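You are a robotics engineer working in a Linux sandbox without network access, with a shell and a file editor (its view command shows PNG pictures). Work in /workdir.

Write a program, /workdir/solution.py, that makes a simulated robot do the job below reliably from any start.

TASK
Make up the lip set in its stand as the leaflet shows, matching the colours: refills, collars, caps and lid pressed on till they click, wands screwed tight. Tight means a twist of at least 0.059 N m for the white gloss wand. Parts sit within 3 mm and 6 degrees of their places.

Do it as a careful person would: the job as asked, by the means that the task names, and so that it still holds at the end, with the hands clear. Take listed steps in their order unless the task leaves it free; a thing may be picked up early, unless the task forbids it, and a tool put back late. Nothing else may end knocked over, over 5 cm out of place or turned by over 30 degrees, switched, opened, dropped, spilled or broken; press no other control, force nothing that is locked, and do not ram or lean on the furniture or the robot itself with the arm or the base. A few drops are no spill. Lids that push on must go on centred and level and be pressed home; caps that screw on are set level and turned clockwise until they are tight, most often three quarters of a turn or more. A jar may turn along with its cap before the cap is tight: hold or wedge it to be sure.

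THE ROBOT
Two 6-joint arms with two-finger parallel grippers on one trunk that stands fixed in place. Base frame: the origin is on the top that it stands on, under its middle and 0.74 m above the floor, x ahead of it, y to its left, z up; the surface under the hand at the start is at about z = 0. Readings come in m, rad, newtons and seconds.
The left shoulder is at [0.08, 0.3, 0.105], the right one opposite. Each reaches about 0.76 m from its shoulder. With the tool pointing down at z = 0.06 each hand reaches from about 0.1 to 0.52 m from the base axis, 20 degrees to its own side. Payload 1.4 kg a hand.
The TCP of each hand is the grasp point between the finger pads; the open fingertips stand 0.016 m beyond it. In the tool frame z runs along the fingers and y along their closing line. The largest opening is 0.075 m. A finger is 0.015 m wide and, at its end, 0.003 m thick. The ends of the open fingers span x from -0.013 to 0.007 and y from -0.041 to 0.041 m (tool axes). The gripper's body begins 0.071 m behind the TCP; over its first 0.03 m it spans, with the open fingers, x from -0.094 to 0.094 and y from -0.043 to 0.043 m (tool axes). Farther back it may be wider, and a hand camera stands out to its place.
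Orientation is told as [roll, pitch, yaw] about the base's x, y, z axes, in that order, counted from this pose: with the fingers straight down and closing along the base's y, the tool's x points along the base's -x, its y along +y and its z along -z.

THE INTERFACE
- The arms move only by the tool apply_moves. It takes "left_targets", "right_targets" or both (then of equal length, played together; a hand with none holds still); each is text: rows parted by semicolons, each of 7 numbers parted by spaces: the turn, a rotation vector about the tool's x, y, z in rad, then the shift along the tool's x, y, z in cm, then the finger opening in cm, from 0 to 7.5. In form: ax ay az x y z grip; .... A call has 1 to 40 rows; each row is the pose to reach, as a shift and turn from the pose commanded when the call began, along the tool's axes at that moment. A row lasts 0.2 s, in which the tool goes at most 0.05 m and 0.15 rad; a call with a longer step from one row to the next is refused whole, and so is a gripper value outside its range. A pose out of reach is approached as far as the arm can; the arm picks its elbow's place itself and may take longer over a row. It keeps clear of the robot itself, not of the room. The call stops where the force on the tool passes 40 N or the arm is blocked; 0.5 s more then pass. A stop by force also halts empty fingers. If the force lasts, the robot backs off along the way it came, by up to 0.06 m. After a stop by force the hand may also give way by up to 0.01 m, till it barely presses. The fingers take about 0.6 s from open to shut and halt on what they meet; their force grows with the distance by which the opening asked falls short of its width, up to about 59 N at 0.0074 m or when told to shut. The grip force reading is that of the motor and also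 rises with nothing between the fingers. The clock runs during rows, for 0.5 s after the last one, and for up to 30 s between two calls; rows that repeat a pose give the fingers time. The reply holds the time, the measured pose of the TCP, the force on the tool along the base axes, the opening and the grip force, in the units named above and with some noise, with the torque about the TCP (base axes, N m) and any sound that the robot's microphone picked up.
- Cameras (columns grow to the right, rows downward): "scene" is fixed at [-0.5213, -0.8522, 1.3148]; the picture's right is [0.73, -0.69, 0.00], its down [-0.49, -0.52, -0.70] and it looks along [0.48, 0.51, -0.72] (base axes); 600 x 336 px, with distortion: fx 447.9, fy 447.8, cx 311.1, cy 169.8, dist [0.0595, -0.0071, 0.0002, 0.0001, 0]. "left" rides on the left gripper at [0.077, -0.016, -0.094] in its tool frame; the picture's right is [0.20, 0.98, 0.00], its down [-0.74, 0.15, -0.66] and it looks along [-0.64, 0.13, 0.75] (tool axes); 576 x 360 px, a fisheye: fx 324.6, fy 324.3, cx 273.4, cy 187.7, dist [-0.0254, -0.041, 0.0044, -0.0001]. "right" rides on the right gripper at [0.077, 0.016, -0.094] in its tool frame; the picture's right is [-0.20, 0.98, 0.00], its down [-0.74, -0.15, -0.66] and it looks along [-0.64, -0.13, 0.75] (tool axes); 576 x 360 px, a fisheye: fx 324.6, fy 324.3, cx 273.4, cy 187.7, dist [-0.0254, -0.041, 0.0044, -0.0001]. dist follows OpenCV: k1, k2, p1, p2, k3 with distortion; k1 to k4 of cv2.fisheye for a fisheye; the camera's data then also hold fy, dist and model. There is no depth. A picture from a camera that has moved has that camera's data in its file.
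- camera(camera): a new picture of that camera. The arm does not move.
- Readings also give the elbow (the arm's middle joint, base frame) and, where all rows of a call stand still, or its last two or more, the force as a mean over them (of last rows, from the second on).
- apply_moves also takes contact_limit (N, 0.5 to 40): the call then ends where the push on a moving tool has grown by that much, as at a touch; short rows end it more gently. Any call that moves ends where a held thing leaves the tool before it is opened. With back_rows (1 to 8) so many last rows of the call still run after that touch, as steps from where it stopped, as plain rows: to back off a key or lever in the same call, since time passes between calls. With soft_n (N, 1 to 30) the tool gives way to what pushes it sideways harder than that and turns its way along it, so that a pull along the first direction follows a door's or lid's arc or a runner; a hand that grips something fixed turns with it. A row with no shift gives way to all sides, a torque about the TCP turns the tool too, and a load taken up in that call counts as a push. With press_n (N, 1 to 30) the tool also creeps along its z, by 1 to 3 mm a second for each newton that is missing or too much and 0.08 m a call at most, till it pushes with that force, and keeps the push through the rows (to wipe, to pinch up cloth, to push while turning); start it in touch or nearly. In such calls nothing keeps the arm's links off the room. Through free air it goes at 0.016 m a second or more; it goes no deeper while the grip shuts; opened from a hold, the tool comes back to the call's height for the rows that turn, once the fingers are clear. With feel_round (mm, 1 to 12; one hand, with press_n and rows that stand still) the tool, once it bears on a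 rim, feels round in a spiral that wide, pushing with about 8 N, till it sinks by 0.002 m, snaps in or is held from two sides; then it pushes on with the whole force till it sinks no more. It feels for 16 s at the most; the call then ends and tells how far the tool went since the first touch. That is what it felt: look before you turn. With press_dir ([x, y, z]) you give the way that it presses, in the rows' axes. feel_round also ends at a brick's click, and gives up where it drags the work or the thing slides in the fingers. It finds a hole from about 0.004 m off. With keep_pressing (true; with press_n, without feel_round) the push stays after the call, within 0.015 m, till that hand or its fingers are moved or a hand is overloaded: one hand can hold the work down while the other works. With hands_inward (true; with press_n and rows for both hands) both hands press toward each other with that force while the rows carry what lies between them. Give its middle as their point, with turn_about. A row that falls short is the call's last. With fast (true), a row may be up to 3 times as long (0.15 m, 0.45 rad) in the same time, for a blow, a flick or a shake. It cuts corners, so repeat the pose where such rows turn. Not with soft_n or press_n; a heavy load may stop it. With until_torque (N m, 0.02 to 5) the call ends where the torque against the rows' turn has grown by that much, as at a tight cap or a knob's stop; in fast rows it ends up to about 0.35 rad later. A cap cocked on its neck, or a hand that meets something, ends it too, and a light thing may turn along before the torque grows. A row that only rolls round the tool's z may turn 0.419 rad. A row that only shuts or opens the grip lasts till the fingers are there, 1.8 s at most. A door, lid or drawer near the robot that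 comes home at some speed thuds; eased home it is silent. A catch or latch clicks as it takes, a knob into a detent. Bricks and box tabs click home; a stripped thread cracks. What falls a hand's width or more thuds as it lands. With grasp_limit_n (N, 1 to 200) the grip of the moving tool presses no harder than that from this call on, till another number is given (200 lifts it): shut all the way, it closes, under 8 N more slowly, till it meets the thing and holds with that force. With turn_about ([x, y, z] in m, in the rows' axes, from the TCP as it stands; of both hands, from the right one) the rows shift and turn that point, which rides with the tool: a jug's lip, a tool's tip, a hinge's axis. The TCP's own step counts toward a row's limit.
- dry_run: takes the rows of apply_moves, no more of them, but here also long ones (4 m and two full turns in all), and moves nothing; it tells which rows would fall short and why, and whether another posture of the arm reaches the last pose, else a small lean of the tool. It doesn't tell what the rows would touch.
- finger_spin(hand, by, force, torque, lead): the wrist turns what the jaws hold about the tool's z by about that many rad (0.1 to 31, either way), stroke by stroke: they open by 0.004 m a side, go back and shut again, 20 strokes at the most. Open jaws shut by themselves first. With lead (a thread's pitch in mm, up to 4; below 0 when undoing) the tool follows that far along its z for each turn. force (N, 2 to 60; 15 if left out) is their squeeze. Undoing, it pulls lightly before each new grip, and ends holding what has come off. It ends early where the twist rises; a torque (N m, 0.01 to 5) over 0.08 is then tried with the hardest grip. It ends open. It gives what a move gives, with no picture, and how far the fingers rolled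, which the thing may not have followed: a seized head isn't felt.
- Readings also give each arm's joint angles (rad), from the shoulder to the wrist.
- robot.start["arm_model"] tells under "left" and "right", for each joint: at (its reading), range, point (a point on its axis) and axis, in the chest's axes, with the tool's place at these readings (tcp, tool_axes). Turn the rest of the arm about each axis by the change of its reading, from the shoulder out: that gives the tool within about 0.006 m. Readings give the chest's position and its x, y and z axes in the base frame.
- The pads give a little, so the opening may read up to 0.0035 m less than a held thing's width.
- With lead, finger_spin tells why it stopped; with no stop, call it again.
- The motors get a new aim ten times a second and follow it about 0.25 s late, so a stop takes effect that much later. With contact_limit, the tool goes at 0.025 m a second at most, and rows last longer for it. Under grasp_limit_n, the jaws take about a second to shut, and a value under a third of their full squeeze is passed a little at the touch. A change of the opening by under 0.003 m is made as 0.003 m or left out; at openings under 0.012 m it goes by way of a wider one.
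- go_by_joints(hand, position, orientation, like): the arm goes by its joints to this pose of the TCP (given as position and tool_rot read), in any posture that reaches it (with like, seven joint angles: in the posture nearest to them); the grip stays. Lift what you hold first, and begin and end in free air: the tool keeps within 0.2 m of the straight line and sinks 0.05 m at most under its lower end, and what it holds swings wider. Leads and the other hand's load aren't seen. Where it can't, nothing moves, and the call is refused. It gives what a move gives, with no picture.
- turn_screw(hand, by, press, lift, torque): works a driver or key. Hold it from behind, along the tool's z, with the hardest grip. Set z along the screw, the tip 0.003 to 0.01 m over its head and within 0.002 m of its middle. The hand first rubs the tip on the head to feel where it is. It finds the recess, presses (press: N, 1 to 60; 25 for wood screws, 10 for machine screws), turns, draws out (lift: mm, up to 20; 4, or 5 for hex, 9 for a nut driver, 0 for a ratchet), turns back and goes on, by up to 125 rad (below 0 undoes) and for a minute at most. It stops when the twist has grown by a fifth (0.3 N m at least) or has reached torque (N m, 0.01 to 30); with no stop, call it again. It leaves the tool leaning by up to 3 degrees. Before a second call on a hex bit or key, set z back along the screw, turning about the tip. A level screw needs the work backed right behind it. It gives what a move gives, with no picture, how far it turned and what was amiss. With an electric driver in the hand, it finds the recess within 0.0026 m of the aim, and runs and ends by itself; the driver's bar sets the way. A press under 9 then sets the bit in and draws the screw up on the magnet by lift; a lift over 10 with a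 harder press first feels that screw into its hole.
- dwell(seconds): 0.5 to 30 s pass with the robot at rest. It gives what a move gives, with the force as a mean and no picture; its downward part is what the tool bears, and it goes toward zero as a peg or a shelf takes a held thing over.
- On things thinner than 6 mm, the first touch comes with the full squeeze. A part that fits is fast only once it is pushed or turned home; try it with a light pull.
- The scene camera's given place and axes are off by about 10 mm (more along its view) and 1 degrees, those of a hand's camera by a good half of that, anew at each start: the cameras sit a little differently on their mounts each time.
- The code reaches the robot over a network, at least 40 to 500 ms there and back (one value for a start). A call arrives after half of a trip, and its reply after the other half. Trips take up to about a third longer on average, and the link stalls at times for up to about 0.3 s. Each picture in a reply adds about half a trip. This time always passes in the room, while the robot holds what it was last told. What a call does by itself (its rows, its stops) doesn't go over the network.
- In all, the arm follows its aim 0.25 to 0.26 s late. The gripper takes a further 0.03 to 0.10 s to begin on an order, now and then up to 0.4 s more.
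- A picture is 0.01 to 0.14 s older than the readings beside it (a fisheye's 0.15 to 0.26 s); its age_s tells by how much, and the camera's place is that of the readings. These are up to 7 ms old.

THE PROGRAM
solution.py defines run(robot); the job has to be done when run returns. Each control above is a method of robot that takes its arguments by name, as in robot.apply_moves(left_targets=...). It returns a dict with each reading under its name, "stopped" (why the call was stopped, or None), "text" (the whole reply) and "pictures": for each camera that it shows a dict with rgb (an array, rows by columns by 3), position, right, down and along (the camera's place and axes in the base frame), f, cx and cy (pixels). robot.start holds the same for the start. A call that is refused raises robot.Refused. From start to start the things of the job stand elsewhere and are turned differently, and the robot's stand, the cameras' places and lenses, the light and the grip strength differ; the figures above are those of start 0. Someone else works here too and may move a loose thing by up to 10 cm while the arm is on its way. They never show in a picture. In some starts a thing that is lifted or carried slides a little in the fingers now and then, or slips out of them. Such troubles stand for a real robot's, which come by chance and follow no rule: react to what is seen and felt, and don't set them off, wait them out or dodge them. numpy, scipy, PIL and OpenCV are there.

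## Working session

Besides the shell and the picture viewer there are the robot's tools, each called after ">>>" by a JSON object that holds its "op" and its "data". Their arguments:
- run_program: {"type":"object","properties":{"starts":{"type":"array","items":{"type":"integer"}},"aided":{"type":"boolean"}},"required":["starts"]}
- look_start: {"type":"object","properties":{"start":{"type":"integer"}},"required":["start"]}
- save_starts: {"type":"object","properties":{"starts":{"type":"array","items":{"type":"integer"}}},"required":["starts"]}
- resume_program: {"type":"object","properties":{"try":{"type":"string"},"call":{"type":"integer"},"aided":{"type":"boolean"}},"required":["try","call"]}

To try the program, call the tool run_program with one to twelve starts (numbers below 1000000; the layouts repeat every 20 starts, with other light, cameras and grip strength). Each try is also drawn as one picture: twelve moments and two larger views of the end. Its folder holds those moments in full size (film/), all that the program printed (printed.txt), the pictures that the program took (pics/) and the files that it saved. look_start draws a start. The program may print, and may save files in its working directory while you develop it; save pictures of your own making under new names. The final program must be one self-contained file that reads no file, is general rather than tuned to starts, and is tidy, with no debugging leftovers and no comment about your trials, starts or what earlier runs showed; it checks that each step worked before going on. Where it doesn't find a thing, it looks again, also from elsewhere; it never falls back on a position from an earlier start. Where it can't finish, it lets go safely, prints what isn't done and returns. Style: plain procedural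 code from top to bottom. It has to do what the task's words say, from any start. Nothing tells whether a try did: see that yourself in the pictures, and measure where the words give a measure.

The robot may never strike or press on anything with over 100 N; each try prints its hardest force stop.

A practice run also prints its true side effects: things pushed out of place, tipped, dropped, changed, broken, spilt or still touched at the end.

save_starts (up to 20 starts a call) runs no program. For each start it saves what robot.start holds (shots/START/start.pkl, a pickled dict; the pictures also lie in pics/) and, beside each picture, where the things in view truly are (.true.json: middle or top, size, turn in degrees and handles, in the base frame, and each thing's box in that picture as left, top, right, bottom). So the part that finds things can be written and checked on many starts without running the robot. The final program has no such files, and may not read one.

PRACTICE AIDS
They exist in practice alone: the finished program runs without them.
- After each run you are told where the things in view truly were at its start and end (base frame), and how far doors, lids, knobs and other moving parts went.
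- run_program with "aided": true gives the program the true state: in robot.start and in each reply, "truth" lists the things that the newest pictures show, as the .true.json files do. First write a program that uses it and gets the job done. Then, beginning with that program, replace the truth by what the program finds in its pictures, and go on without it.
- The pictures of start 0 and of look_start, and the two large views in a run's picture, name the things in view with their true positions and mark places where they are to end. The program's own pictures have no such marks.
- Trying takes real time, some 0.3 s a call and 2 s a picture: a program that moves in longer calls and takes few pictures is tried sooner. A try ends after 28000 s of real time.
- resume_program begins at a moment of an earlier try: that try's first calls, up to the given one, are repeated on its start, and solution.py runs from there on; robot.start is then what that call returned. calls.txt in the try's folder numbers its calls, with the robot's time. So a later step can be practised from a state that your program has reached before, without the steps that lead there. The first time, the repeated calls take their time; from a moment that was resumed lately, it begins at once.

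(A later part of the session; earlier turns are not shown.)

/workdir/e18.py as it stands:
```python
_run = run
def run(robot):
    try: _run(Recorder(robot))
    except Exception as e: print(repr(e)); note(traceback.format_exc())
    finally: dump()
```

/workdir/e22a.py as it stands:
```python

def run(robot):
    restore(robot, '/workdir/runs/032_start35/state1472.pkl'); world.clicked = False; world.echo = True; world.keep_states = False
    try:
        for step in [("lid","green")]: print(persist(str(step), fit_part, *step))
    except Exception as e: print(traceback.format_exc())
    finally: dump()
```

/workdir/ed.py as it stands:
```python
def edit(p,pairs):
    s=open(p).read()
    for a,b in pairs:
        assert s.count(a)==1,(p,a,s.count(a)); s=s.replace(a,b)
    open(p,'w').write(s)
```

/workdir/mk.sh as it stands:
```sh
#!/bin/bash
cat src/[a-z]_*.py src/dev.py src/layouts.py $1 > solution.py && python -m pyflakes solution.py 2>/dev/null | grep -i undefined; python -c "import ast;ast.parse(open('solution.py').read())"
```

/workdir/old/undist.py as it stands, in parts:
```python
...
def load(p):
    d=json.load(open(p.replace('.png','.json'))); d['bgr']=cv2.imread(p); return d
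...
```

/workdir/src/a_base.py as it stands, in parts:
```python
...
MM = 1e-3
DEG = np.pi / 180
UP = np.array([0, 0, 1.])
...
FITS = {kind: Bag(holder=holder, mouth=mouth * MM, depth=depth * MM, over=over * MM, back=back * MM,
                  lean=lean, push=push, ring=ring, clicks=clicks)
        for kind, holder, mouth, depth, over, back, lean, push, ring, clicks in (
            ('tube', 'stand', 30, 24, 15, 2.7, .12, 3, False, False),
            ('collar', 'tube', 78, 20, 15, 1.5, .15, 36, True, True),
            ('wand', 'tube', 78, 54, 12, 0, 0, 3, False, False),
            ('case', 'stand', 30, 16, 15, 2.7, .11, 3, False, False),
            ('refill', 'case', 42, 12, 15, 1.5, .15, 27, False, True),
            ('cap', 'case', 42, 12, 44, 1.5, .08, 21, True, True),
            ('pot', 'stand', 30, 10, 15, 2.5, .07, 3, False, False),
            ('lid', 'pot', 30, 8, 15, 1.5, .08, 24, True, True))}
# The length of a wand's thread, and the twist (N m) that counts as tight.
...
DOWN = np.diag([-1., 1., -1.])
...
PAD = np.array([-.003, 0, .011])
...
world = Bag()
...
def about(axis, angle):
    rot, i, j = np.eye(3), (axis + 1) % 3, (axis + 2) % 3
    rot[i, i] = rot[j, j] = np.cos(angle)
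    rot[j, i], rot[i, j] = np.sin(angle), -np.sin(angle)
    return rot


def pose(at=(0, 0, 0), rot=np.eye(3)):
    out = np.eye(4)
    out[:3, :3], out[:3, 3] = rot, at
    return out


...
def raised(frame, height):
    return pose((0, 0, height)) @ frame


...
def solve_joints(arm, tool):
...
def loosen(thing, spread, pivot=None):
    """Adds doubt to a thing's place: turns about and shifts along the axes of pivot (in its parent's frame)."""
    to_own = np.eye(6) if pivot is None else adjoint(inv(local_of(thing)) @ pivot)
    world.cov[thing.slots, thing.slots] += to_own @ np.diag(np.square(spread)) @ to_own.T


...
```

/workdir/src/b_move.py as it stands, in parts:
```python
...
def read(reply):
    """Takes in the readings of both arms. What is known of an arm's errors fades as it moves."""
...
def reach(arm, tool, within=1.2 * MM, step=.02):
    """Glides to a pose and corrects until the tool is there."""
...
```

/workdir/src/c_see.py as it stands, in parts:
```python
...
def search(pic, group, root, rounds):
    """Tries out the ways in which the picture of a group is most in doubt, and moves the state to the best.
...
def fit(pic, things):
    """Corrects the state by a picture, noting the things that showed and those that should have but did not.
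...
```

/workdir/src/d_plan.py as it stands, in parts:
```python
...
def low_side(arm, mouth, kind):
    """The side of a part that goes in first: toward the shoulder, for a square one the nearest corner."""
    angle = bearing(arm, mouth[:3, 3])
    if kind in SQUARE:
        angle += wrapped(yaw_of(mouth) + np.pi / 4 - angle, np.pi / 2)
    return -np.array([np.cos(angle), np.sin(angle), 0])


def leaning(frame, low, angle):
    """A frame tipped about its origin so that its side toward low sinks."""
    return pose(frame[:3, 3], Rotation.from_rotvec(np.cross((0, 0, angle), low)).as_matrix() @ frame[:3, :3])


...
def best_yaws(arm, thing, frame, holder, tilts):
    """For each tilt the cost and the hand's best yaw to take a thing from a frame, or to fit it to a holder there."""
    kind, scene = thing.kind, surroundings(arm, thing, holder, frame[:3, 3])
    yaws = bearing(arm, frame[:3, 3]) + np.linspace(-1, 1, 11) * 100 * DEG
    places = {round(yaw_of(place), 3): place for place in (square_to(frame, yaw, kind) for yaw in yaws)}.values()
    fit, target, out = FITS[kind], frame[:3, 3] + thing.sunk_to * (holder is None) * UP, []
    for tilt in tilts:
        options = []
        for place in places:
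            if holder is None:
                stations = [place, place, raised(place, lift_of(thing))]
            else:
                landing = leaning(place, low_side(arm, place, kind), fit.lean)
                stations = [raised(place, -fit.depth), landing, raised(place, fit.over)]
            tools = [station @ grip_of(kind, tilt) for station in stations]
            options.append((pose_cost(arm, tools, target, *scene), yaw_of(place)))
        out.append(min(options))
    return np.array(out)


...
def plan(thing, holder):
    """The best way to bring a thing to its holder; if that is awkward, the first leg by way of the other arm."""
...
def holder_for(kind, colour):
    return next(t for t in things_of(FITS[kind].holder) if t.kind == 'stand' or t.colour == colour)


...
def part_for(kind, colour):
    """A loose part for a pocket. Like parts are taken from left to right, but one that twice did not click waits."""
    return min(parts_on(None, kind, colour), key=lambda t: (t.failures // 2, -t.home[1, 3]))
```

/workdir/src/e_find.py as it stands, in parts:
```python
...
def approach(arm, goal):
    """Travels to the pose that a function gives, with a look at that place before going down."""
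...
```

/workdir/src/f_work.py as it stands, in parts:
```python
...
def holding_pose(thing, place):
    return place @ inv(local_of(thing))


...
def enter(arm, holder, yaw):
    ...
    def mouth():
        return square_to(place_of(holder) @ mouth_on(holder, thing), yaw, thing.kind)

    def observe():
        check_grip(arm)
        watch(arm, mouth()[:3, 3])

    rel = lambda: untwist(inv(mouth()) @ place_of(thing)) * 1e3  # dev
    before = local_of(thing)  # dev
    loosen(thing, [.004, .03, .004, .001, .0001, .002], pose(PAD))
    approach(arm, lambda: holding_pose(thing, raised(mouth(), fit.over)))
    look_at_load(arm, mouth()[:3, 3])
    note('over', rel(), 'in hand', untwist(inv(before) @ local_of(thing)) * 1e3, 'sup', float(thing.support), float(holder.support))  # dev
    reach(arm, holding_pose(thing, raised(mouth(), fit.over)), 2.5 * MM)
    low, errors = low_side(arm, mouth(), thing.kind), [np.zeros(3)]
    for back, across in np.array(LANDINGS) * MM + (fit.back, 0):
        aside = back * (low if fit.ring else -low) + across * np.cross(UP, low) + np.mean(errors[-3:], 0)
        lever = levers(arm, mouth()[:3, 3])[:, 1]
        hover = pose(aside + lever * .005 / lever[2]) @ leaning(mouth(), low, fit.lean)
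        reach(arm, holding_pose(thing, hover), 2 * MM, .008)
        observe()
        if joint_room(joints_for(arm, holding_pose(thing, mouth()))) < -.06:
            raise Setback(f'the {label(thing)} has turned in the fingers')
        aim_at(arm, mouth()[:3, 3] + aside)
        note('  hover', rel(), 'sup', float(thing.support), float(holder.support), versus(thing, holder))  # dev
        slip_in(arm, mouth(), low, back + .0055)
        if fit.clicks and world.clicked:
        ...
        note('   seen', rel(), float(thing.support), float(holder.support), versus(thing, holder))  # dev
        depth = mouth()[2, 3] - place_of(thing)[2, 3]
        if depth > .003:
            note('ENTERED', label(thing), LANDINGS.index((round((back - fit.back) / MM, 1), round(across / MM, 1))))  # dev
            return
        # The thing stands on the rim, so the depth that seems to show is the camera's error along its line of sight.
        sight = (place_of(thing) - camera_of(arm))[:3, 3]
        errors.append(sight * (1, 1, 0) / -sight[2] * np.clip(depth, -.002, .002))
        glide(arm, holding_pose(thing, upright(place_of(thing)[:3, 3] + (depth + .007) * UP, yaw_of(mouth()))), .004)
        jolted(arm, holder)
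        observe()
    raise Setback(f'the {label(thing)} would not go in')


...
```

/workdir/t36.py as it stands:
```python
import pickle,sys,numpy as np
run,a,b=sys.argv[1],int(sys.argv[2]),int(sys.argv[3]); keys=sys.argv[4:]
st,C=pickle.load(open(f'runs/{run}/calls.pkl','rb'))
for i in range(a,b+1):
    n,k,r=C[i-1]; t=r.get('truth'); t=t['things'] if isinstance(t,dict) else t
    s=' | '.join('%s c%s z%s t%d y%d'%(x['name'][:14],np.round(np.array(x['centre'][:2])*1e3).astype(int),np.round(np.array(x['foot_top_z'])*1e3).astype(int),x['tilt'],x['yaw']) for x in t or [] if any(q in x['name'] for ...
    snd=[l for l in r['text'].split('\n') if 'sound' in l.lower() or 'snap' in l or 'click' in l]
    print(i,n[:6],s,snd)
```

>>> {"op": "resume_program", "data": {"try": "032_start35", "call": 1472, "aided": true}}

```text
start 35: the program ran to its end; ended at 2385 s after 57 calls; force stops 0; side effects: none; picture: runs/034_start35/film.png
truly, at the start (base frame, m): stone lip set stand middle [0.436, -0.042, 0.015], turned -102.0 degrees; red lipstick case middle [0.309, 0.15, 0.026], turned 88.0 degrees; pink lipstick case middle [0.313, 0.274, 0.026], turned 88.0 degrees; purple lipstick case middle [0.311, 0.212, 0.026], turned 88.0 degrees; orange gloss tube middle [0.397, -0.305, 0.044], turned 93.0 degrees; brown gloss tube middle [0.4, -0.367, 0.044], turned 93.0 degrees; teal gloss tube middle [0.394, -0.243, 0.044], turned 93.0 degrees; green balm pot middle [0.34, 0.33, 0.02], turned 88.0 degrees; red lipstick refill middle [0.381, 0.209, 0.029], turned 88.0 degrees; gold lipstick cap middle [0.453, 0.269, 0.032], turned 88.0 degrees; pink lipstick refill middle [0.379, 0.147, 0.029], turned 88.0 degrees; gold lipstick cap middle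 [0.451, 0.207, 0.032], turned 88.0 degrees; purple lipstick refill middle [0.383, 0.271, 0.029], turned 88.0 degrees; gold lipstick cap middle [0.449, 0.145, 0.032], turned 88.0 degrees; gold gloss collar middle [0.324, -0.246, 0.01], turned 93.0 degrees; white gloss wand middle [0.466, -0.239, 0.05], turned 93.0 degrees
truly, at the end (base frame, m): stone lip set stand middle [0.436, -0.042, 0.015], turned -102.0 degrees; pink lipstick case middle [0.415, -0.007, 0.035], turned 78.0 degrees; purple lipstick case middle [0.405, -0.058, 0.035], turned 78.0 degrees; orange gloss tube middle [0.48, 0.033, 0.045], turned -105.0 degrees; brown gloss tube middle [0.47, -0.018, 0.045], turned 165.0 degrees; green balm pot middle [0.42, -0.121, 0.035], turned -12.0 degrees; gold lipstick cap middle [0.415, -0.007, 0.071], turned 60.0 degrees; gold lipstick cap middle [0.405, -0.058, 0.071], turned 63.0 degrees; white gloss wand middle [0.48, 0.033, 0.069], turned 120.0 degrees; gold gloss collar middle [0.47, -0.018, 0.069], turned 135.0 degrees; white gloss wand middle [0.47, -0.018, 0.069], turned 127.0 degrees; white gloss wand middle [0.459, -0.069, 0.069], turned 129.0 degrees; gold balm lid middle [0.42, -0.121, 0.049], turned 30.0 degrees; dark gloss tray middle [0.399, -0.336, 0.028], turned -87.0 degrees; lip set leaflet middle [0.647, -0.053, 0.133], turned -89.0 degrees; dark lipstick tray middle [0.382, 0.24, 0.007], turned -92.0 degrees
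 0.17
[1477 2309s] over [ 3.12  1.9   0.29 -1.15  0.95 15.91] in hand [-2.59  1.75 -0.14  0.35  0.16 -0.3 ] sup 0.93 0.57
[1482 2315s]       look left share 0.48 ** missing [] held 0.77 cpu 0.61
('lid', 'green'): the gold lid has turned in the fingers
[1482 2315s] SETBACK the gold lid has turned in the fingers
[1482 2315s] checkpoint 1482
[1485 2324s]       look left share 0.90  missing [] held 0.80 cpu 0.10
[1487 2327s]       look left share 1.00  missing [] held 0.95 cpu 0.11
[1492 2333s] put down [-0.34 -0.61 -2.64  1.11 -0.67 -1.57]
[1496 2337s]       look left share 0.96  missing [] held  cpu 0.09
[1496 2337s] ==== gold lid green pot left tilt 28.00 cost 2.82 spot None
[1498 2341s]       look left share 0.88  missing [] held  cpu 0.07
[1500 2344s]       look left share 0.99  missing [] held  cpu 0.08
[1500 2344s] pick h 20.00 miss [-2.31 -9.61  2.64 -0.76 -0.63 -0.54] sup 0.99
[1502 2346s]       look left share 0.81  missing [] held  cpu 0.08
[1502 2346s] pick h 3.00 miss [-1.52  2.01  4.32 -0.36 -0.67  0.18] sup 0.81
[1506 2351s] closed gap 38.60 force 25.20
[1507 2353s] checkpoint 1507
[1509 2359s]       look left share 0.72  missing [] held 0.83 cpu 0.21
[1511 2362s]       look left share 0.58  missing [] held 0.93 cpu 0.18
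[1511 2362s] over [ 4.48 18.56  0.84 -2.12  2.49 10.72] in hand [ 7.01 -1.36 -0.07  1.04  0.26 -0.2 ] sup 0.93 0.60
[1517 2369s]       look left share 0.72  missing [] held 0.83 cpu 0.17
[1517 2369s]   hover [  2.11 -84.16  -0.63  -1.02   0.59   5.59] sup 0.83 0.65 
[1518 2373s]    slid [  1.75 -77.97  -0.47   2.88   0.89  -6.75] [-4.6, 5.3, 0.3]
[1519 2375s]    righted [-3.14  2.95 -0.93  1.82  0.24 -7.34] [2.9, -3.0, 1.3]
[1520 2375s]       look left share 0.68  missing [] held 0.83 cpu 0.20
[1520 2375s]    seen [-4.57 -1.19 -1.86  1.43  0.25 -7.62] 0.83 0.77 
[1520 2375s] ENTERED gold lid 0
[1521 2376s]    sink F 1.50 short 0.42 off [ -1.41 -14.11   0.14   1.32  -1.03] F [6.6, -8.1, 4.2] None  
[1522 2378s]    sink F 3.00 short -1.98 off [-5.4  -9.21 -0.54  0.21  0.1 ] F [-5.4, 5.7, 2.5] None  
[1523 2378s]    sink F 3.00 short -2.00 off [-3.49 -7.19 -1.58  0.96 -1.83] F [0.2, -1.0, 5.7] None  
[1524 2380s]    sink F 6.00 short -3.36 off [-4.42 -7.27  1.97  0.76  0.29] F [3.0, -4.7, 12.9] None SNAP 
[1525 2381s]    eased -0.98 [1.1, -1.8, 2.7]
[1529 2385s]       look left share 0.74  missing [] held  cpu 0.20
[1529 2385s] left lid [    4.68     3.33 -2246.      -0.12     0.06    -0.26] 0.76 
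[1529 2385s] checkpoint 1529
True
```

```bash
cd /workdir; python - <<'E'
from ed import edit
edit('src/f_work.py',[
("""    reach(arm, holding_pose(thing, raised(mouth(), fit.over)), 2.5 * MM)
    low, errors = low_side(arm, mouth(), thing.kind), [np.zeros(3)]
""","""    low, errors = low_side(arm, mouth(), thing.kind), [np.zeros(3)]
    reach(arm, holding_pose(thing, raised(leaning(mouth(), low, fit.lean), fit.over)), 2.5 * MM)
""")])
E
./mk.sh e22a.py
```

```text
(no output)
```

>>> {"op": "resume_program", "data": {"try": "032_start35", "call": 1472, "aided": true}}

```text
start 35: the program ran to its end; ended at 2449 s after 99 calls; force stops 0; side effects: none; picture: runs/035_start35/film.png
truly, at the start (base frame, m): stone lip set stand middle [0.436, -0.042, 0.015], turned -102.0 degrees; red lipstick case middle [0.309, 0.15, 0.026], turned 88.0 degrees; pink lipstick case middle [0.313, 0.274, 0.026], turned 88.0 degrees; purple lipstick case middle [0.311, 0.212, 0.026], turned 88.0 degrees; orange gloss tube middle [0.397, -0.305, 0.044], turned 93.0 degrees; brown gloss tube middle [0.4, -0.367, 0.044], turned 93.0 degrees; teal gloss tube middle [0.394, -0.243, 0.044], turned 93.0 degrees; green balm pot middle [0.34, 0.33, 0.02], turned 88.0 degrees; red lipstick refill middle [0.381, 0.209, 0.029], turned 88.0 degrees; gold lipstick cap middle [0.453, 0.269, 0.032], turned 88.0 degrees; pink lipstick refill middle [0.379, 0.147, 0.029], turned 88.0 degrees; gold lipstick cap middle [0.451, 0.207, 0.032], turned 88.0 degrees; purple lipstick refill middle [0.383, 0.271, 0.029], turned 88.0 degrees; gold lipstick cap middle [0.449, 0.145, 0.032], turned 88.0 degrees; gold gloss collar middle [0.324, -0.246, 0.01], turned 93.0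 degrees; white gloss wand middle [0.466, -0.239, 0.05], turned 93.0 degrees
truly, at the end (base frame, m): stone lip set stand middle [0.436, -0.042, 0.015], turned -102.0 degrees; red lipstick case middle [0.426, 0.044, 0.035], turned 78.0 degrees; pink lipstick case middle [0.415, -0.007, 0.035], turned 78.0 degrees; purple lipstick case middle [0.405, -0.058, 0.035], turned 78.0 degrees; orange gloss tube middle [0.48, 0.033, 0.045], turned -105.0 degrees; brown gloss tube middle [0.47, -0.018, 0.045], turned 165.0 degrees; green balm pot middle [0.42, -0.12, 0.035], turned -12.0 degrees; gold lipstick cap middle [0.415, -0.007, 0.071], turned 60.0 degrees; gold lipstick cap middle [0.405, -0.058, 0.071], turned 63.0 degrees; gold gloss collar middle [0.48, 0.033, 0.069], turned 101.0 degrees; white gloss wand middle [0.48, 0.033, 0.069], turned 120.0 degrees; gold gloss collar middle [0.47, -0.018, 0.069], turned 135.0 degrees; white gloss wand middle [0.47, -0.018, 0.069], turned 127.0 degrees; white gloss wand middle [0.459, -0.069, 0.069], turned 129.0 degrees; gold balm lid middle [0.42, -0.12, 0.049], turned 30.0 degrees; dark gloss tray middle [0.399, -0.336, 0.028], turned -87.0 degrees
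[1520 2374s] SETBACK the gold lid has turned in the fingers
[1520 2374s] checkpoint 1520
[1523 2382s]       look left share 1.00  missing [] held 0.90 cpu 0.11
[1525 2386s]       look left share 1.00  missing [] held 0.94 cpu 0.10
[1530 2392s] put down [-1.09 -9.99  2.93  1.92 -0.19 -1.51]
[1534 2395s]       look left share 0.92  missing [] held  cpu 0.08
[1534 2395s] ==== gold lid green pot left tilt 28.00 cost 2.82 spot None
[1536 2399s]       look left share 0.85  missing [] held  cpu 0.08
[1538 2402s]       look left share 0.90  missing [] held  cpu 0.08
[1538 2402s] pick h 20.00 miss [ -1.73 -10.87   5.36  -1.61  -2.33   0.02] sup 0.90
[1540 2404s]       look left share 0.76  missing [] held  cpu 0.07
[1540 2404s] pick h 3.00 miss [-4.25  1.42 -0.51  0.68  0.38 -0.14] sup 0.76
[1545 2411s] closed gap 38.60 force 27.60
[1546 2413s] checkpoint 1546
[1548 2419s]       look left share 0.75  missing [] held 0.82 cpu 0.22
[1550 2422s]       look left share 0.59  missing [] held 0.89 cpu 0.16
[1550 2422s] over [ 4.25 -6.36  5.25 -0.9   3.4  19.74] in hand [-3.66  2.02  0.06  0.49  0.15 -1.18] sup 0.89 0.54
[1557 2431s]       look left share 0.64 * missing [] held 0.86 cpu 0.35
[1557 2431s]   hover [  -3.3  -115.07   -3.     -0.59    0.07    6.51] sup 0.86 0.58 
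[1558 2435s]    slid [  -2.67 -106.81   -1.26    2.51    0.86   -7.42] [-8.0, 10.4, -0.6]
[1559 2437s]    righted [-6.71 -3.38 -1.05  1.47 -0.22 -7.46] [-2.0, 2.7, -1.2]
[1560 2437s]       look left share 0.79  missing [] held 0.83 cpu 0.17
[1560 2437s]    seen [-8.8  -8.1  -3.92  0.69 -0.01 -6.76] 0.83 0.76 ERR [-0.68 -1.46 -0.76] tilt 1
[1560 2437s] ENTERED gold lid 0
[1561 2438s]    sink F 1.50 short -0.56 off [-7.17 -4.01 -2.96  0.57 -2.01] F [0.3, -0.5, 4.2] None  
[1562 2440s]    sink F 1.50 short 0.06 off [-6.22 -6.09  1.44  0.39  0.2 ] F [-3.0, 2.4, 0.6] None  
[1563 2440s]    sink F 3.00 short -1.11 off [-6.2  -5.97 -3.53  0.9  -2.56] F [3.6, -4.4, 10.7] None  
[1564 2441s]    sink F 3.00 short -1.17 off [-4.48 -8.05  2.33  0.85  0.93] F [-1.7, 0.3, 5.5] None  
[1565 2442s]    sink F 6.00 short -2.51 off [-4.23 -3.94 -2.57  0.86 -3.37] F [2.4, -1.6, 13.3] None  
[1566 2443s]    sink F 6.00 short -2.12 off [-2.92 -4.04  1.36  0.21  0.51] F [3.8, -7.3, 9.6] None SNAP 
[1567 2445s]    eased 2.35 [-7.0, 8.6, -4.8]
[1571 2449s]       look left share 0.71  missing [] held  cpu 0.16
[1571 2449s] left lid [   -1.22     2.72 -2252.38    -0.11     0.05    -0.  ] 0.75 
[1571 2449s] checkpoint 1571
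True
```

```bash
cd /workdir; head -42 runs/035_start35/log.txt | cut -c1-200; python t36.py 035_start35 1 16 lid pot cap | cut -c1-250; ls runs/035_start35/pics | head -20
```

```text
[1473 2302s] checkpoint 1473
[1475 2307s]       look left share 0.75  missing [] held 0.85 cpu 0.25
[1477 2309s]       look left share 0.62  missing [] held 0.91 cpu 0.16
[1477 2309s] over [ 7.71  4.8  -0.45 -1.26  2.29 14.84] in hand [-2.08  1.63 -0.11  0.58  0.15 -0.37] sup 0.91 0.54
[1484 2318s]       look left share 0.66 * missing [] held 0.85 cpu 0.40
[1484 2318s] SETBACK the gold lid has turned in the fingers
[1484 2318s] checkpoint 1484
[1487 2327s]       look left share 0.98  missing [] held 0.88 cpu 0.10
[1489 2330s]       look left share 1.00  missing [] held 0.98 cpu 0.13
[1493 2335s] put down [-0.21 -2.03 -0.15  0.7  -0.62 -1.29]
[1497 2339s]       look left share 0.88  missing [] held  cpu 0.10
[1497 2339s] ==== gold lid green pot left tilt 28.00 cost 2.81 spot None
[1499 2342s]       look left share 0.90  missing [] held  cpu 0.08
[1501 2346s]       look left share 0.90  missing [] held  cpu 0.08
[1501 2346s] pick h 20.00 miss [ -0.26 -13.33  -2.15  -0.76   0.07  -0.27] sup 0.90
[1503 2347s]       look left share 0.79  missing [] held  cpu 0.07
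[1503 2347s] pick h 3.00 miss [-2.27 -1.38 -1.58  0.38  0.04  0.8 ] sup 0.79
[1506 2352s] closed gap 38.90 force 28.40
[1507 2353s] checkpoint 1507
[1509 2359s]       look left share 0.75  missing [] held 0.80 cpu 0.22
[1511 2362s]       look left share 0.60  missing [] held 0.90 cpu 0.17
[1511 2362s] over [-0.44 -2.21 -1.15  0.57 -0.03 17.34] in hand [ 1.46 -1.76 -0.04  1.14  0.19 -0.67] sup 0.90 0.50
[1520 2374s]       look left share 0.63 * missing [] held 0.76 cpu 0.36
[1520 2374s] SETBACK the gold lid has turned in the fingers
[1520 2374s] checkpoint 1520
[1523 2382s]       look left share 1.00  missing [] held 0.90 cpu 0.11
[1525 2386s]       look left share 1.00  missing [] held 0.94 cpu 0.10
[1530 2392s] put down [-1.09 -9.99  2.93  1.92 -0.19 -1.51]
[1534 2395s]       look left share 0.92  missing [] held  cpu 0.08
[1534 2395s] ==== gold lid green pot left tilt 28.00 cost 2.82 spot None
[1536 2399s]       look left share 0.85  missing [] held  cpu 0.08
[1538 2402s]       look left share 0.90  missing [] held  cpu 0.08
[1538 2402s] pick h 20.00 miss [ -1.73 -10.87   5.36  -1.61  -2.33   0.02] sup 0.90
[1540 2404s]       look left share 0.76  missing [] held  cpu 0.07
[1540 2404s] pick h 3.00 miss [-4.25  1.42 -0.51  0.68  0.38 -0.14] sup 0.76
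[1545 2411s] closed gap 38.60 force 27.60
[1546 2413s] checkpoint 1546
[1548 2419s]       look left share 0.75  missing [] held 0.82 cpu 0.22
[1550 2422s]       look left share 0.59  missing [] held 0.89 cpu 0.16
[1550 2422s] over [ 4.25 -6.36  5.25 -0.9   3.4  19.74] in hand [-3.66  2.02  0.06  0.49  0.15 -1.18] sup 0.89 0.54
[1557 2431s]       look left share 0.64 * missing [] held 0.86 cpu 0.35
[1557 2431s]   hover [  -3.3  -115.07   -3.     -0.59    0.07    6.51] sup 0.86 0.58 
1 apply_ green balm pot c[ 420 -120] z[20 50] t0 y-11 | gold lipstick  c[426  44] z[44 97] t0 y57 | gold lipstick  c[415  -7] z[44 97] t0 y60 | gold lipstick  c[405 -58] z[44 97] t0 y63 | gold balm lid c[430 327] z[135 149] t0 y88 []
2 apply_ green balm pot c[ 420 -120] z[20 50] t0 y-11 | gold lipstick  c[426  44] z[44 97] t0 y57 | gold lipstick  c[415  -7] z[44 97] t0 y60 | gold lipstick  c[405 -58] z[44 97] t0 y63 | gold balm lid c[396 -93] z[139 154] t0 y33 []
3 camera green balm pot c[ 420 -120] z[20 50] t0 y-11 | gold lipstick  c[426  44] z[44 97] t0 y57 | gold lipstick  c[415  -7] z[44 97] t0 y60 | gold lipstick  c[405 -58] z[44 97] t0 y63 []
4 apply_ green balm pot c[ 420 -120] z[20 50] t0 y-11 | gold lipstick  c[426  44] z[44 97] t0 y57 | gold lipstick  c[415  -7] z[44 97] t0 y60 | gold lipstick  c[405 -58] z[44 97] t0 y63 []
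5 camera green balm pot c[ 420 -120] z[20 50] t0 y-11 | gold lipstick  c[426  44] z[44 97] t0 y57 | gold lipstick  c[415  -7] z[44 97] t0 y60 | gold lipstick  c[405 -58] z[44 97] t0 y63 []
6 apply_ green balm pot c[ 420 -120] z[20 50] t0 y-11 | gold lipstick  c[426  44] z[44 97] t0 y57 | gold lipstick  c[415  -7] z[44 97] t0 y60 | gold lipstick  c[405 -58] z[44 97] t0 y63 []
7 apply_ green balm pot c[ 420 -120] z[20 50] t0 y-11 | gold lipstick  c[426  44] z[44 97] t0 y57 | gold lipstick  c[415  -7] z[44 97] t0 y60 | gold lipstick  c[405 -58] z[44 97] t0 y63 []
8 apply_ green balm pot c[ 420 -120] z[20 50] t0 y-11 | gold lipstick  c[426  44] z[44 97] t0 y57 | gold lipstick  c[415  -7] z[44 97] t0 y60 | gold lipstick  c[405 -58] z[44 97] t0 y63 []
9 apply_ green balm pot c[ 420 -120] z[20 50] t0 y-11 | gold lipstick  c[426  44] z[44 97] t0 y57 | gold lipstick  c[415  -7] z[44 97] t0 y60 | gold lipstick  c[405 -58] z[44 97] t0 y63 []
10 apply_ green balm pot c[ 420 -120] z[20 50] t0 y-11 | gold lipstick  c[426  44] z[44 97] t0 y57 | gold lipstick  c[415  -7] z[44 97] t0 y60 | gold lipstick  c[405 -58] z[44 97] t0 y63 []
11 apply_ green balm pot c[ 420 -120] z[20 50] t0 y-11 | gold lipstick  c[426  44] z[44 97] t0 y57 | gold lipstick  c[415  -7] z[44 97] t0 y60 | gold lipstick  c[405 -58] z[44 97] t0 y63 []
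12 camera green balm pot c[ 420 -120] z[20 50] t0 y-11 | gold lipstick  c[426  44] z[44 97] t0 y57 | gold lipstick  c[415  -7] z[44 97] t0 y60 | gold lipstick  c[405 -58] z[44 97] t0 y63 | gold balm lid c[ 419 -118] z[50 71] t10 y32 []
13 apply_ green balm pot c[ 420 -120] z[20 50] t0 y-11 | gold lipstick  c[426  44] z[44 97] t0 y57 | gold lipstick  c[415  -7] z[44 97] t0 y60 | gold lipstick  c[405 -58] z[44 97] t0 y63 | gold balm lid c[ 419 -119] z[134 157] t12 y32 []
14 apply_ green balm pot c[ 420 -120] z[20 50] t0 y-11 | gold lipstick  c[426  44] z[44 97] t0 y57 | gold lipstick  c[415  -7] z[44 97] t0 y60 | gold lipstick  c[405 -58] z[44 97] t0 y63 | gold balm lid c[381 321] z[137 152] t1 y86 []
15 camera green balm pot c[ 420 -120] z[20 50] t0 y-11 | gold lipstick  c[426  44] z[44 97] t0 y57 | gold lipstick  c[415  -7] z[44 97] t0 y60 | gold lipstick  c[405 -58] z[44 97] t0 y63 | gold balm lid c[381 321] z[137 152] t1 y86 []
16 apply_ green balm pot c[ 420 -120] z[20 50] t0 y-11 | gold lipstick  c[426  44] z[44 97] t0 y57 | gold lipstick  c[415  -7] z[44 97] t0 y60 | gold lipstick  c[405 -58] z[44 97] t0 y63 | gold balm lid c[427 325] z[16 31] t1 y87 []
1548_left.json
1548_left.png
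1550_left.json
1550_left.png
1557_left.json
1557_left.png
1560_left.json
1560_left.png
1562_left.json
1562_left.png
1570_left.json
1570_left.png
1572_left.json
1572_left.png
1574_left.json
1574_left.png
1576_left.json
1576_left.png
1582_left.json
1582_left.png
```

```bash
cd /workdir; cat > t47.py <<'E'
import pickle,sys,numpy as np,re
exec(open('src/a_base.py').read())
np.set_printoptions(precision=3,suppress=True,linewidth=220)
run,a,b,name=sys.argv[1],int(sys.argv[2]),int(sys.argv[3]),sys.argv[4]
st,C=pickle.load(open(f'runs/{run}/calls.pkl','rb'))
arm=Bag(shoulder=np.array([.06,.3*(1 if name=='left' else -1),.105]))
def rd(r):
    roll,pitch,yaw=r[f'{name}_tool_rot']
    return pose(r[f'{name}_position'],about(2,yaw)@about(1,pitch)@about(0,roll)@DOWN)
for i,(n,k,r) in enumerate(C[:b],1):
    if i>=a and n=='apply_moves':
        rows=np.array([[float(v) for v in x.split()] for x in k[f'{name}_targets'].split(';')])
        print(i,len(rows),'pos',rd(r)[:3,3]*1e3,'q',solve_joints(arm,rd(r)),'F',r[f'{name}_ft_force']); print(rows[:,[1,3,5]].T)
E
python t47.py 035_start35 4 11 left
```

```text
4 8 pos [ 411.7 -133.8  106.4] q [-0.888  0.806 -0.733 -0.672 -0.     0.013] F [-1.5, 1.8, -1.5]
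[[-0.109 -0.109 -0.045 -0.005  0.029  0.029  0.029  0.007]
 [-2.286 -2.286 -1.38   0.399  1.753  1.753  1.753  0.849]
 [ 3.188  3.188  4.32   7.127  9.06   9.06   9.06   7.762]]
6 5 pos [ 410.4 -133.1  100.5] q [-0.888  0.701 -0.498 -0.873 -0.003  0.016] F [3.3, -4.2, 0.9]
[[-0.05  -0.101 -0.101 -0.101 -0.081]
 [-0.176 -0.138 -0.138 -0.138  0.233]
 [-0.357 -0.788 -0.788 -0.788 -0.176]]
7 4 pos [ 409.9 -133.4  100.7] q [-0.888  0.7   -0.498 -0.873 -0.007  0.017] F [1.3, -1.4, -0.1]
[[-0.024 -0.024 -0.024 -0.001]
 [-0.822 -0.822 -0.822 -0.052]
 [-1.093 -1.093 -1.093 -0.101]]
8 4 pos [ 409.5 -133.7  102.4] q [-0.889  0.697 -0.498 -0.873 -0.006  0.019] F [4.2, -5.7, 1.6]
[[-0.026 -0.026 -0.026 -0.001]
 [-0.851 -0.851 -0.851 -0.041]
 [-1.121 -1.121 -1.121 -0.067]]
9 4 pos [ 409.5 -133.6  102.4] q [-0.889  0.697 -0.497 -0.873 -0.006  0.019] F [0.5, -1.0, -0.4]
[[-0.028 -0.028 -0.028 -0.002]
 [-0.931 -0.931 -0.931 -0.053]
 [-1.194 -1.194 -1.194 -0.07 ]]
10 4 pos [ 409.5 -133.6   94. ] q [-0.889  0.692 -0.453 -0.915 -0.007  0.018] F [1.9, -2.4, 0.4]
[[-0.03  -0.03  -0.03  -0.004]
 [-0.058 -0.058 -0.058  0.584]
 [-0.173 -0.173 -0.173  0.666]]
11 4 pos [ 409.8 -133.5   96.4] q [-0.889  0.686 -0.451 -0.919 -0.005  0.019] F [-0.1, -0.3, -0.9]
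[[-0.027 -0.027 -0.027 -0.   ]
 [-0.64  -0.64  -0.64   0.003]
 [-0.851 -0.851 -0.851 -0.007]]
```

```bash
cd /workdir; cat > t48.py <<'E'
import re,glob,sys,numpy as np,collections
D=collections.defaultdict(list); O=collections.defaultdict(list)
for d in sorted(sum([glob.glob('runs/%s_*'%k) for k in sys.argv[1:]],[])):
    try: L=open(d+'/log.txt').read().split('\n')
    except: continue
    first=False
    for i,l in enumerate(L):
        if '====' in l: kind=l.split()[4]
        if '] over [' in l: first=True; O[kind].append(float(re.search(r'over \[(.*?)\]',l).group(1).split()[5]))
        if ' hover [' in l:
            v=np.array(re.search(r'hover \[(.*?)\]',l).group(1).split(),float); ok='ENTERED' in ' '.join(L[i+1:i+6])
            if first: D[kind].append((v[5],ok))
            first=False
for k,v in D.items():
    a=np.array(v); print(k,len(v),'over',np.percentile(O[k],[0,5,50,95,100]).round(1),'hover',np.percentile(a[:,0],[0,5,25,50,75,95,100]).round(1),'ok low/mid/high',[(a[m,1].mean().round(2),m.sum()) for m in (a[:,0]<4,(a[:,0]>=4)&(a[:,0]<6),a[:,0]>=6) if m.any()])
E
python t48.py 031 032
```

```text
tube 43 over [ 5.9  8.  13.4 18.2 22.4] hover [0.8 1.1 3.2 4.8 6.  6.7 8.6] ok low/mid/high [(np.float64(1.0), np.int64(15)), (np.float64(0.94), np.int64(17)), (np.float64(0.91), np.int64(11))]
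collar 48 over [ 4.3  9.5 14.6 22.2 23.9] hover [-0.5 -0.1  2.8  4.5  5.8  6.8  7.2] ok low/mid/high [(np.float64(1.0), np.int64(17)), (np.float64(1.0), np.int64(22)), (np.float64(1.0), np.int64(9))]
wand 50 over [ 4.8  7.3 10.4 14.6 23.4] hover [3.6 3.7 4.  4.7 5.5 6.3 8.4] ok low/mid/high [(np.float64(0.8), np.int64(10)), (np.float64(1.0), np.int64(33)), (np.float64(1.0), np.int64(7))]
case 39 over [ 4.   7.1 13.2 18.8 20. ] hover [2.  2.7 3.9 5.  5.5 6.7 7.2] ok low/mid/high [(np.float64(0.83), np.int64(12)), (np.float64(0.94), np.int64(18)), (np.float64(0.89), np.int64(9))]
refill 39 over [ 6.6  9.1 15.1 19.4 20.2] hover [-0.2  0.3  3.4  4.7  6.   6.6  7. ] ok low/mid/high [(np.float64(0.87), np.int64(15)), (np.float64(0.92), np.int64(13)), (np.float64(0.91), np.int64(11))]
cap 45 over [36.8 37.2 43.1 46.2 47.6] hover [1.3 2.7 3.8 4.3 5.5 7.3 8. ] ok low/mid/high [(np.float64(0.85), np.int64(13)), (np.float64(1.0), np.int64(25)), (np.float64(1.0), np.int64(7))]
pot 14 over [ 7.1  7.7 12.5 14.3 14.9] hover [2.5 2.8 3.6 4.3 4.6 7.3 8.7] ok low/mid/high [(np.float64(1.0), np.int64(5)), (np.float64(1.0), np.int64(7)), (np.float64(0.0), np.int64(2))]
lid 13 over [ 7.6  9.6 14.4 19.7 23.1] hover [-1.2  1.5  3.7  5.2  6.2  8.2  9.4] ok low/mid/high [(np.float64(0.8), np.int64(5)), (np.float64(1.0), np.int64(4)), (np.float64(1.0), np.int64(4))]
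```

```bash
cd /workdir; python - <<'E'
from ed import edit
edit('src/a_base.py',[
("('tube', 'stand', 30, 24, 15,","('tube', 'stand', 30, 24, 18,"),
("('collar', 'tube', 78, 20, 15,","('collar', 'tube', 78, 20, 18,"),
("('case', 'stand', 30, 16, 15,","('case', 'stand', 30, 16, 18,"),
("('refill', 'case', 42, 12, 15,","('refill', 'case', 42, 12, 18,"),
("('cap', 'case', 42, 12, 44,","('cap', 'case', 42, 12, 48,"),
("('pot', 'stand', 30, 10, 15,","('pot', 'stand', 30, 10, 18,"),
("('lid', 'pot', 30, 8, 15,","('lid', 'pot', 30, 8, 18,")])
edit('src/f_work.py',[
("""    def observe():
""","""    def poised():
        return holding_pose(thing, raised(leaning(mouth(), low, fit.lean), fit.over))

    def observe():
"""),
("""    loosen(thing, [.004, .03, .004, .001, .0001, .002], pose(PAD))
    approach(arm, lambda: holding_pose(thing, raised(mouth(), fit.over)))
""","""    low, errors = low_side(arm, mouth(), thing.kind), [np.zeros(3)]
    loosen(thing, [.004, .03, .004, .001, .0001, .002], pose(PAD))
    approach(arm, poised)
"""),
("""    low, errors = low_side(arm, mouth(), thing.kind), [np.zeros(3)]
    reach(arm, holding_pose(thing, raised(leaning(mouth(), low, fit.lean), fit.over)), 2.5 * MM)
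""","""    reach(arm, poised(), 2.5 * MM)
"""),
("lever * .005 / lever[2]","lever * .0065 / lever[2]"),
("(depth + .007) * UP","(depth + .009) * UP"),
])
edit('src/d_plan.py',[("stations = [raised(place, -fit.depth), landing, raised(place, fit.over)]","stations = [raised(place, -fit.depth), landing, raised(landing, fit.over), place]")])
E
grep -l "plan(" t*.py; cat t12.py | head -30; ./mk.sh e22a.py
```

```text
t22.py
t6.py
exec(open('off.py').read())
ims=[]
for s in map(int,sys.argv[1:]):
    T=truth(s); gen=ordered_pics(s,[5,2,1,12,9,8,3,4,6,10,11,13]); list_things(); P=[]
    for i,pic in gen:
        look(pic.arm,pic); take_stock(pic); P.append((i,pic,camera_of(pic.arm),unexplained(pic)))
    A=np.array([place_of(t)[:2,3]-min((Q for k,c,Q in T if k==t.kind),key=lambda Q:norm(Q[:2,3]-place_of(t)[:2,3]))[:2,3] for t in world.things]); B=np.array([place_of(t)[:2,3] for t in world.things])
    for k,c,Q in T:
        if any(t.kind==k and norm(place_of(t)[:2,3]-Q[:2,3])<.03 for t in world.things): continue
        off=A[np.argsort(norm(B-Q[:2,3],axis=1))[:3]].mean(0); p=Q[:3,3]+np.r_[off,top_of(k)*(.8 if k=='wand' else .5)]; row=[]
        for i,pic,cam,free in P:
            uv=project(pic,mapped(inv(cam),p))
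            if in_picture(pic,uv,0) and norm(cam[:2,3]-p[:2])<.45 and len(row)<7:
                im=cv2.getRectSubPix(pic.rgb[...,::-1].astype(np.uint8),(80,80),tuple(map(float,uv)))[::-1,::-1]; im=cv2.resize(im,None,fx=2,fy=2,interpolation=cv2.INTER_CUBIC)
                cv2.putText(im,'%d %s %d %.2f'%(s,k[:3],i,norm(cam[:2,3]-p[:2])),(2,14),0,.45,(0,255,255),1); row.append(im)
        ims.append(np.hstack(row+[np.zeros((160,160,3),np.uint8)]*(7-len(row))))
cv2.imwrite('v/a.png',np.vstack(ims[:9]))
```

```bash
cd /workdir; python - <<'E'
from ed import edit
edit('src/d_plan.py',[("raised(landing, fit.over), place]","raised(landing, fit.over), raised(place, .015)]")])
E
cat t22.py; grep -n "stations" src/d_plan.py
```

```text
from off import *
for run,n in (('026_start10',623),('026_start13',616)):
    world.__dict__.update(pickle.load(open(f'runs/{run}/state%04d.pkl'%n,'rb')))
    t=part_for('case','pink'); h=holder_for('case','pink'); m=plan(t,h); arm=m.arm
    print(run,place_of(t)[:3,3],m.tilt/DEG,'askew',wrapped(m.pick_yaw-bearing(arm,place_of(t)[:3,3]))/DEG,'tool',tool_of(arm)[:3,3])
    tool=raised(square_to(place_of(t),m.pick_yaw,t.kind)@grip_of(t.kind,m.tilt),clearing(t.kind)); back=(cruise(arm)-tool[2,3])/-tool[2,2]
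    for b in np.linspace(0,back,6):
        at=mapped(tool,(0,0,-b)); T=hand_pose(at,yaw_of(tool),tilt_of(tool)); R=reachable_pose(arm,at,yaw_of(tool),tilt_of(tool))
        print(' ',at*1e3,joints_for(arm,T),'%.3f'%body_room(arm,T),tilt_of(R)/DEG, '| above', joints_for(arm,raised(tool,b)),'%.3f'%body_room(arm,raised(tool,b)))
print(LOWEST,HIGHEST)
84:                stations = [place, place, raised(place, lift_of(thing))]
87:                stations = [raised(place, -fit.depth), landing, raised(landing, fit.over), raised(place, .015)]
88:            tools = [station @ grip_of(kind, tilt) for station in stations]
```

```bash
cd /workdir; python - <<'E'
from ed import edit
edit('src/d_plan.py',[("raised(landing, fit.over), raised(place, .015)]","raised(place, fit.over)]")])
E
cat > t49.py <<'E'
# plan costs with old and new heights, from logged checkpoints just before each plan
from off import *
import re
OLD=dict(tube=15,collar=15,wand=12,case=15,refill=15,cap=44,pot=15,lid=15); NEW={k:f.over for k,f in FITS.items()}
for run in sys.argv[1:]:
    L=open(f'runs/{run}/log.txt').read().split('\n'); cp=None; out=[]; seen=set()
    for l in L:
        m=re.search(r'checkpoint (\d+)',l)
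        if m: cp=int(m.group(1))
        if '====' in l:
            w=l.split(); colour,kind,hc=w[3],w[4],w[5]
            if float(w[11])<1.6 or (kind,colour,hc) in seen: continue
            seen.add((kind,colour,hc))
            world.__dict__.update(pickle.load(open(f'runs/{run}/state%04d.pkl'%cp,'rb')))
            c=colour if FITS[kind].holder=='stand' else hc
            try: t,h=part_for(kind,c),holder_for(kind,c)
            except Exception: continue
            r=[]
            for H in ({k:v*MM for k,v in OLD.items()},NEW):
                FITS[kind].over=H[kind]; m=plan(t,h); r.append('%s t%d %.1f%s'%(m.arm.name[0],round(m.tilt/DEG),m.cost,'R'*(m.spot is not None)))
            out.append(f'{kind} {c}: '+' > '.join(r))
    print(run,' | '.join(out))
E
python t49.py 032_start55 032_start74 031_start76 031_start72
```

```text
032_start55 tube orange: r t8 3.4R > r t8 3.4R | tube brown: r t24 2.8 > r t24 3.0 | collar orange: r t32 4.1 > r t32 4.1 | collar brown: r t24 1.7 > r t24 1.7 | wand orange: r t36 6.5 > r t36 6.5 | wand brown: r t32 4.1 > r t32 4.1 | wand teal: r t24 1.7 > r t24 1.7 | cap purple: l t24 1.8 > l t24 2.0 | pot green: l t8 3.9R > l t8 3.9R | lid green: l t28 2.8 > l t28 2.8
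032_start74 case red: r t4 4.2 > r t4 4.2 | case pink: r t16 2.3 > r t16 2.3 | refill red: l t28 3.5 > l t28 3.6 | refill purple: r t20 1.6 > r t20 1.6 | cap red: l t36 5.9 > l t36 5.9 | pot green: l t8 3.0R > l t8 3.0R | lid green: l t28 2.9 > l t28 2.9
031_start76 tube orange: r t28 3.7 > r t28 3.9 | wand orange: l t32 4.1 > l t32 4.1 | wand brown: r t28 2.7 > r t28 2.7 | case pink: l t4 2.0 > l t4 2.0 | case purple: l t16 2.3 > l t16 2.3
031_start72 refill red: l t24 1.7 > l t24 1.7 | cap red: l t28 3.5 > l t32 4.2
```

```bash
cd /workdir; ./mk.sh e22a.py
```

```text
(no output)
```

>>> {"op": "resume_program", "data": {"try": "032_start35", "call": 1472, "aided": true}}

```text
start 35: the program ran to its end; ended at 2336 s after 25 calls; force stops 0; side effects: none; picture: runs/036_start35/film.png
truly, at the start (base frame, m): stone lip set stand middle [0.436, -0.042, 0.015], turned -102.0 degrees; red lipstick case middle [0.309, 0.15, 0.026], turned 88.0 degrees; pink lipstick case middle [0.313, 0.274, 0.026], turned 88.0 degrees; purple lipstick case middle [0.311, 0.212, 0.026], turned 88.0 degrees; orange gloss tube middle [0.397, -0.305, 0.044], turned 93.0 degrees; brown gloss tube middle [0.4, -0.367, 0.044], turned 93.0 degrees; teal gloss tube middle [0.394, -0.243, 0.044], turned 93.0 degrees; green balm pot middle [0.34, 0.33, 0.02], turned 88.0 degrees; red lipstick refill middle [0.381, 0.209, 0.029], turned 88.0 degrees; gold lipstick cap middle [0.453, 0.269, 0.032], turned 88.0 degrees; pink lipstick refill middle [0.379, 0.147, 0.029], turned 88.0 degrees; gold lipstick cap middle [0.451, 0.207, 0.032], turned 88.0 degrees; purple lipstick refill middle [0.383, 0.271, 0.029], turned 88.0 degrees; gold lipstick cap middle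 [0.449, 0.145, 0.032], turned 88.0 degrees; gold gloss collar middle [0.324, -0.246, 0.01], turned 93.0 degrees; white gloss wand middle [0.466, -0.239, 0.05], turned 93.0 degrees
truly, at the end (base frame, m): stone lip set stand middle [0.436, -0.042, 0.015], turned -102.0 degrees; pink lipstick case middle [0.415, -0.007, 0.035], turned 78.0 degrees; purple lipstick case middle [0.405, -0.058, 0.035], turned 78.0 degrees; orange gloss tube middle [0.48, 0.033, 0.045], turned -105.0 degrees; brown gloss tube middle [0.47, -0.018, 0.045], turned 165.0 degrees; green balm pot middle [0.42, -0.121, 0.035], turned -12.0 degrees; gold lipstick cap middle [0.415, -0.007, 0.071], turned 60.0 degrees; gold lipstick cap middle [0.405, -0.058, 0.071], turned 63.0 degrees; white gloss wand middle [0.48, 0.033, 0.069], turned 120.0 degrees; gold gloss collar middle [0.47, -0.018, 0.069], turned 135.0 degrees; white gloss wand middle [0.47, -0.018, 0.069], turned 127.0 degrees; white gloss wand middle [0.459, -0.069, 0.069], turned 129.0 degrees; gold balm lid middle [0.42, -0.121, 0.049], turned 32.0 degrees; dark gloss tray middle [0.399, -0.336, 0.028], turned -87.0 degrees; lip set leaflet middle [0.647, -0.053, 0.133], turned -89.0 degrees; dark lipstick tray middle [0.382, 0.24, 0.007], turned -92.0 degrees
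[1473 2302s] checkpoint 1473
[1475 2307s]       look left share 0.73  missing [] held 0.90 cpu 0.24
[1477 2310s]       look left share 0.61  missing [] held 0.87 cpu 0.16
[1477 2310s] over [   1.11 -103.17   -2.38   -0.65    0.67   10.75] in hand [ -6.   -36.98  -0.22   0.8    0.08  -0.29] sup 0.87 0.58
[1483 2317s]       look left share 0.67  missing [] held 0.91 cpu 0.18
[1484 2319s]   hover [ -4.51 -79.42  -4.2   -0.72  -0.42   4.94] sup 0.91 0.63 ERR [ 0.82 -1.34 -1.08] tilt 4
[1485 2323s]    slid [ -4.18 -72.22  -4.44   3.35  -0.12  -8.27] [-5.0, 6.5, 0.6]
[1486 2325s]    righted [-7.14 -0.05 -3.36  3.12 -0.63 -7.61] [1.0, -2.4, 3.0]
[1487 2325s]       look left share 0.70  missing [] held 0.66 cpu 0.20
[1487 2325s]    seen [-6.25 11.99 -3.23  2.3   0.05 -7.45] 0.66 0.78 ERR [ 1.56 -1.79 -1.45] tilt 2
[1487 2325s] ENTERED gold lid 0
[1488 2326s]    sink F 1.50 short 0.54 off [-3.39 -8.97 -0.88  1.82 -1.15] F [7.9, -8.4, 6.8] None  
[1489 2327s]    sink F 3.00 short -1.13 off [-5.25 -9.06  2.26  1.76  0.82] F [3.5, -5.3, 8.1] None  
[1490 2328s]    sink F 3.00 short -1.46 off [-3.48 -7.93 -1.81  1.76 -1.88] F [1.3, -2.0, 6.7] None  
[1491 2329s]    sink F 6.00 short -1.92 off [ -5.42 -10.05   1.32   1.16   0.55] F [4.3, -6.4, 10.5] None  
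[1492 2330s]    sink F 9.00 short -4.23 off [-7.23 -4.96 -4.44  0.9  -3.14] F [-1.2, 0.5, 14.0] None SNAP 
[1493 2332s]    eased -0.95 [-4.4, 5.4, -0.8]
[1497 2336s]       look left share 0.71  missing [] held  cpu 0.20
[1497 2336s] left lid [    2.07     1.78 -2247.9     -0.13     0.08    -0.23] 0.80 ERR [-0.16 -0.01 -0.23] tilt 0
[1497 2336s] checkpoint 1497
True
```

```bash
cd /workdir; ./mk.sh e18.py; df -h /workdir | tail -1; du -sh runs
```

```text
/dev/vda        252G   12G   70G  14% /
9.3G	runs
```

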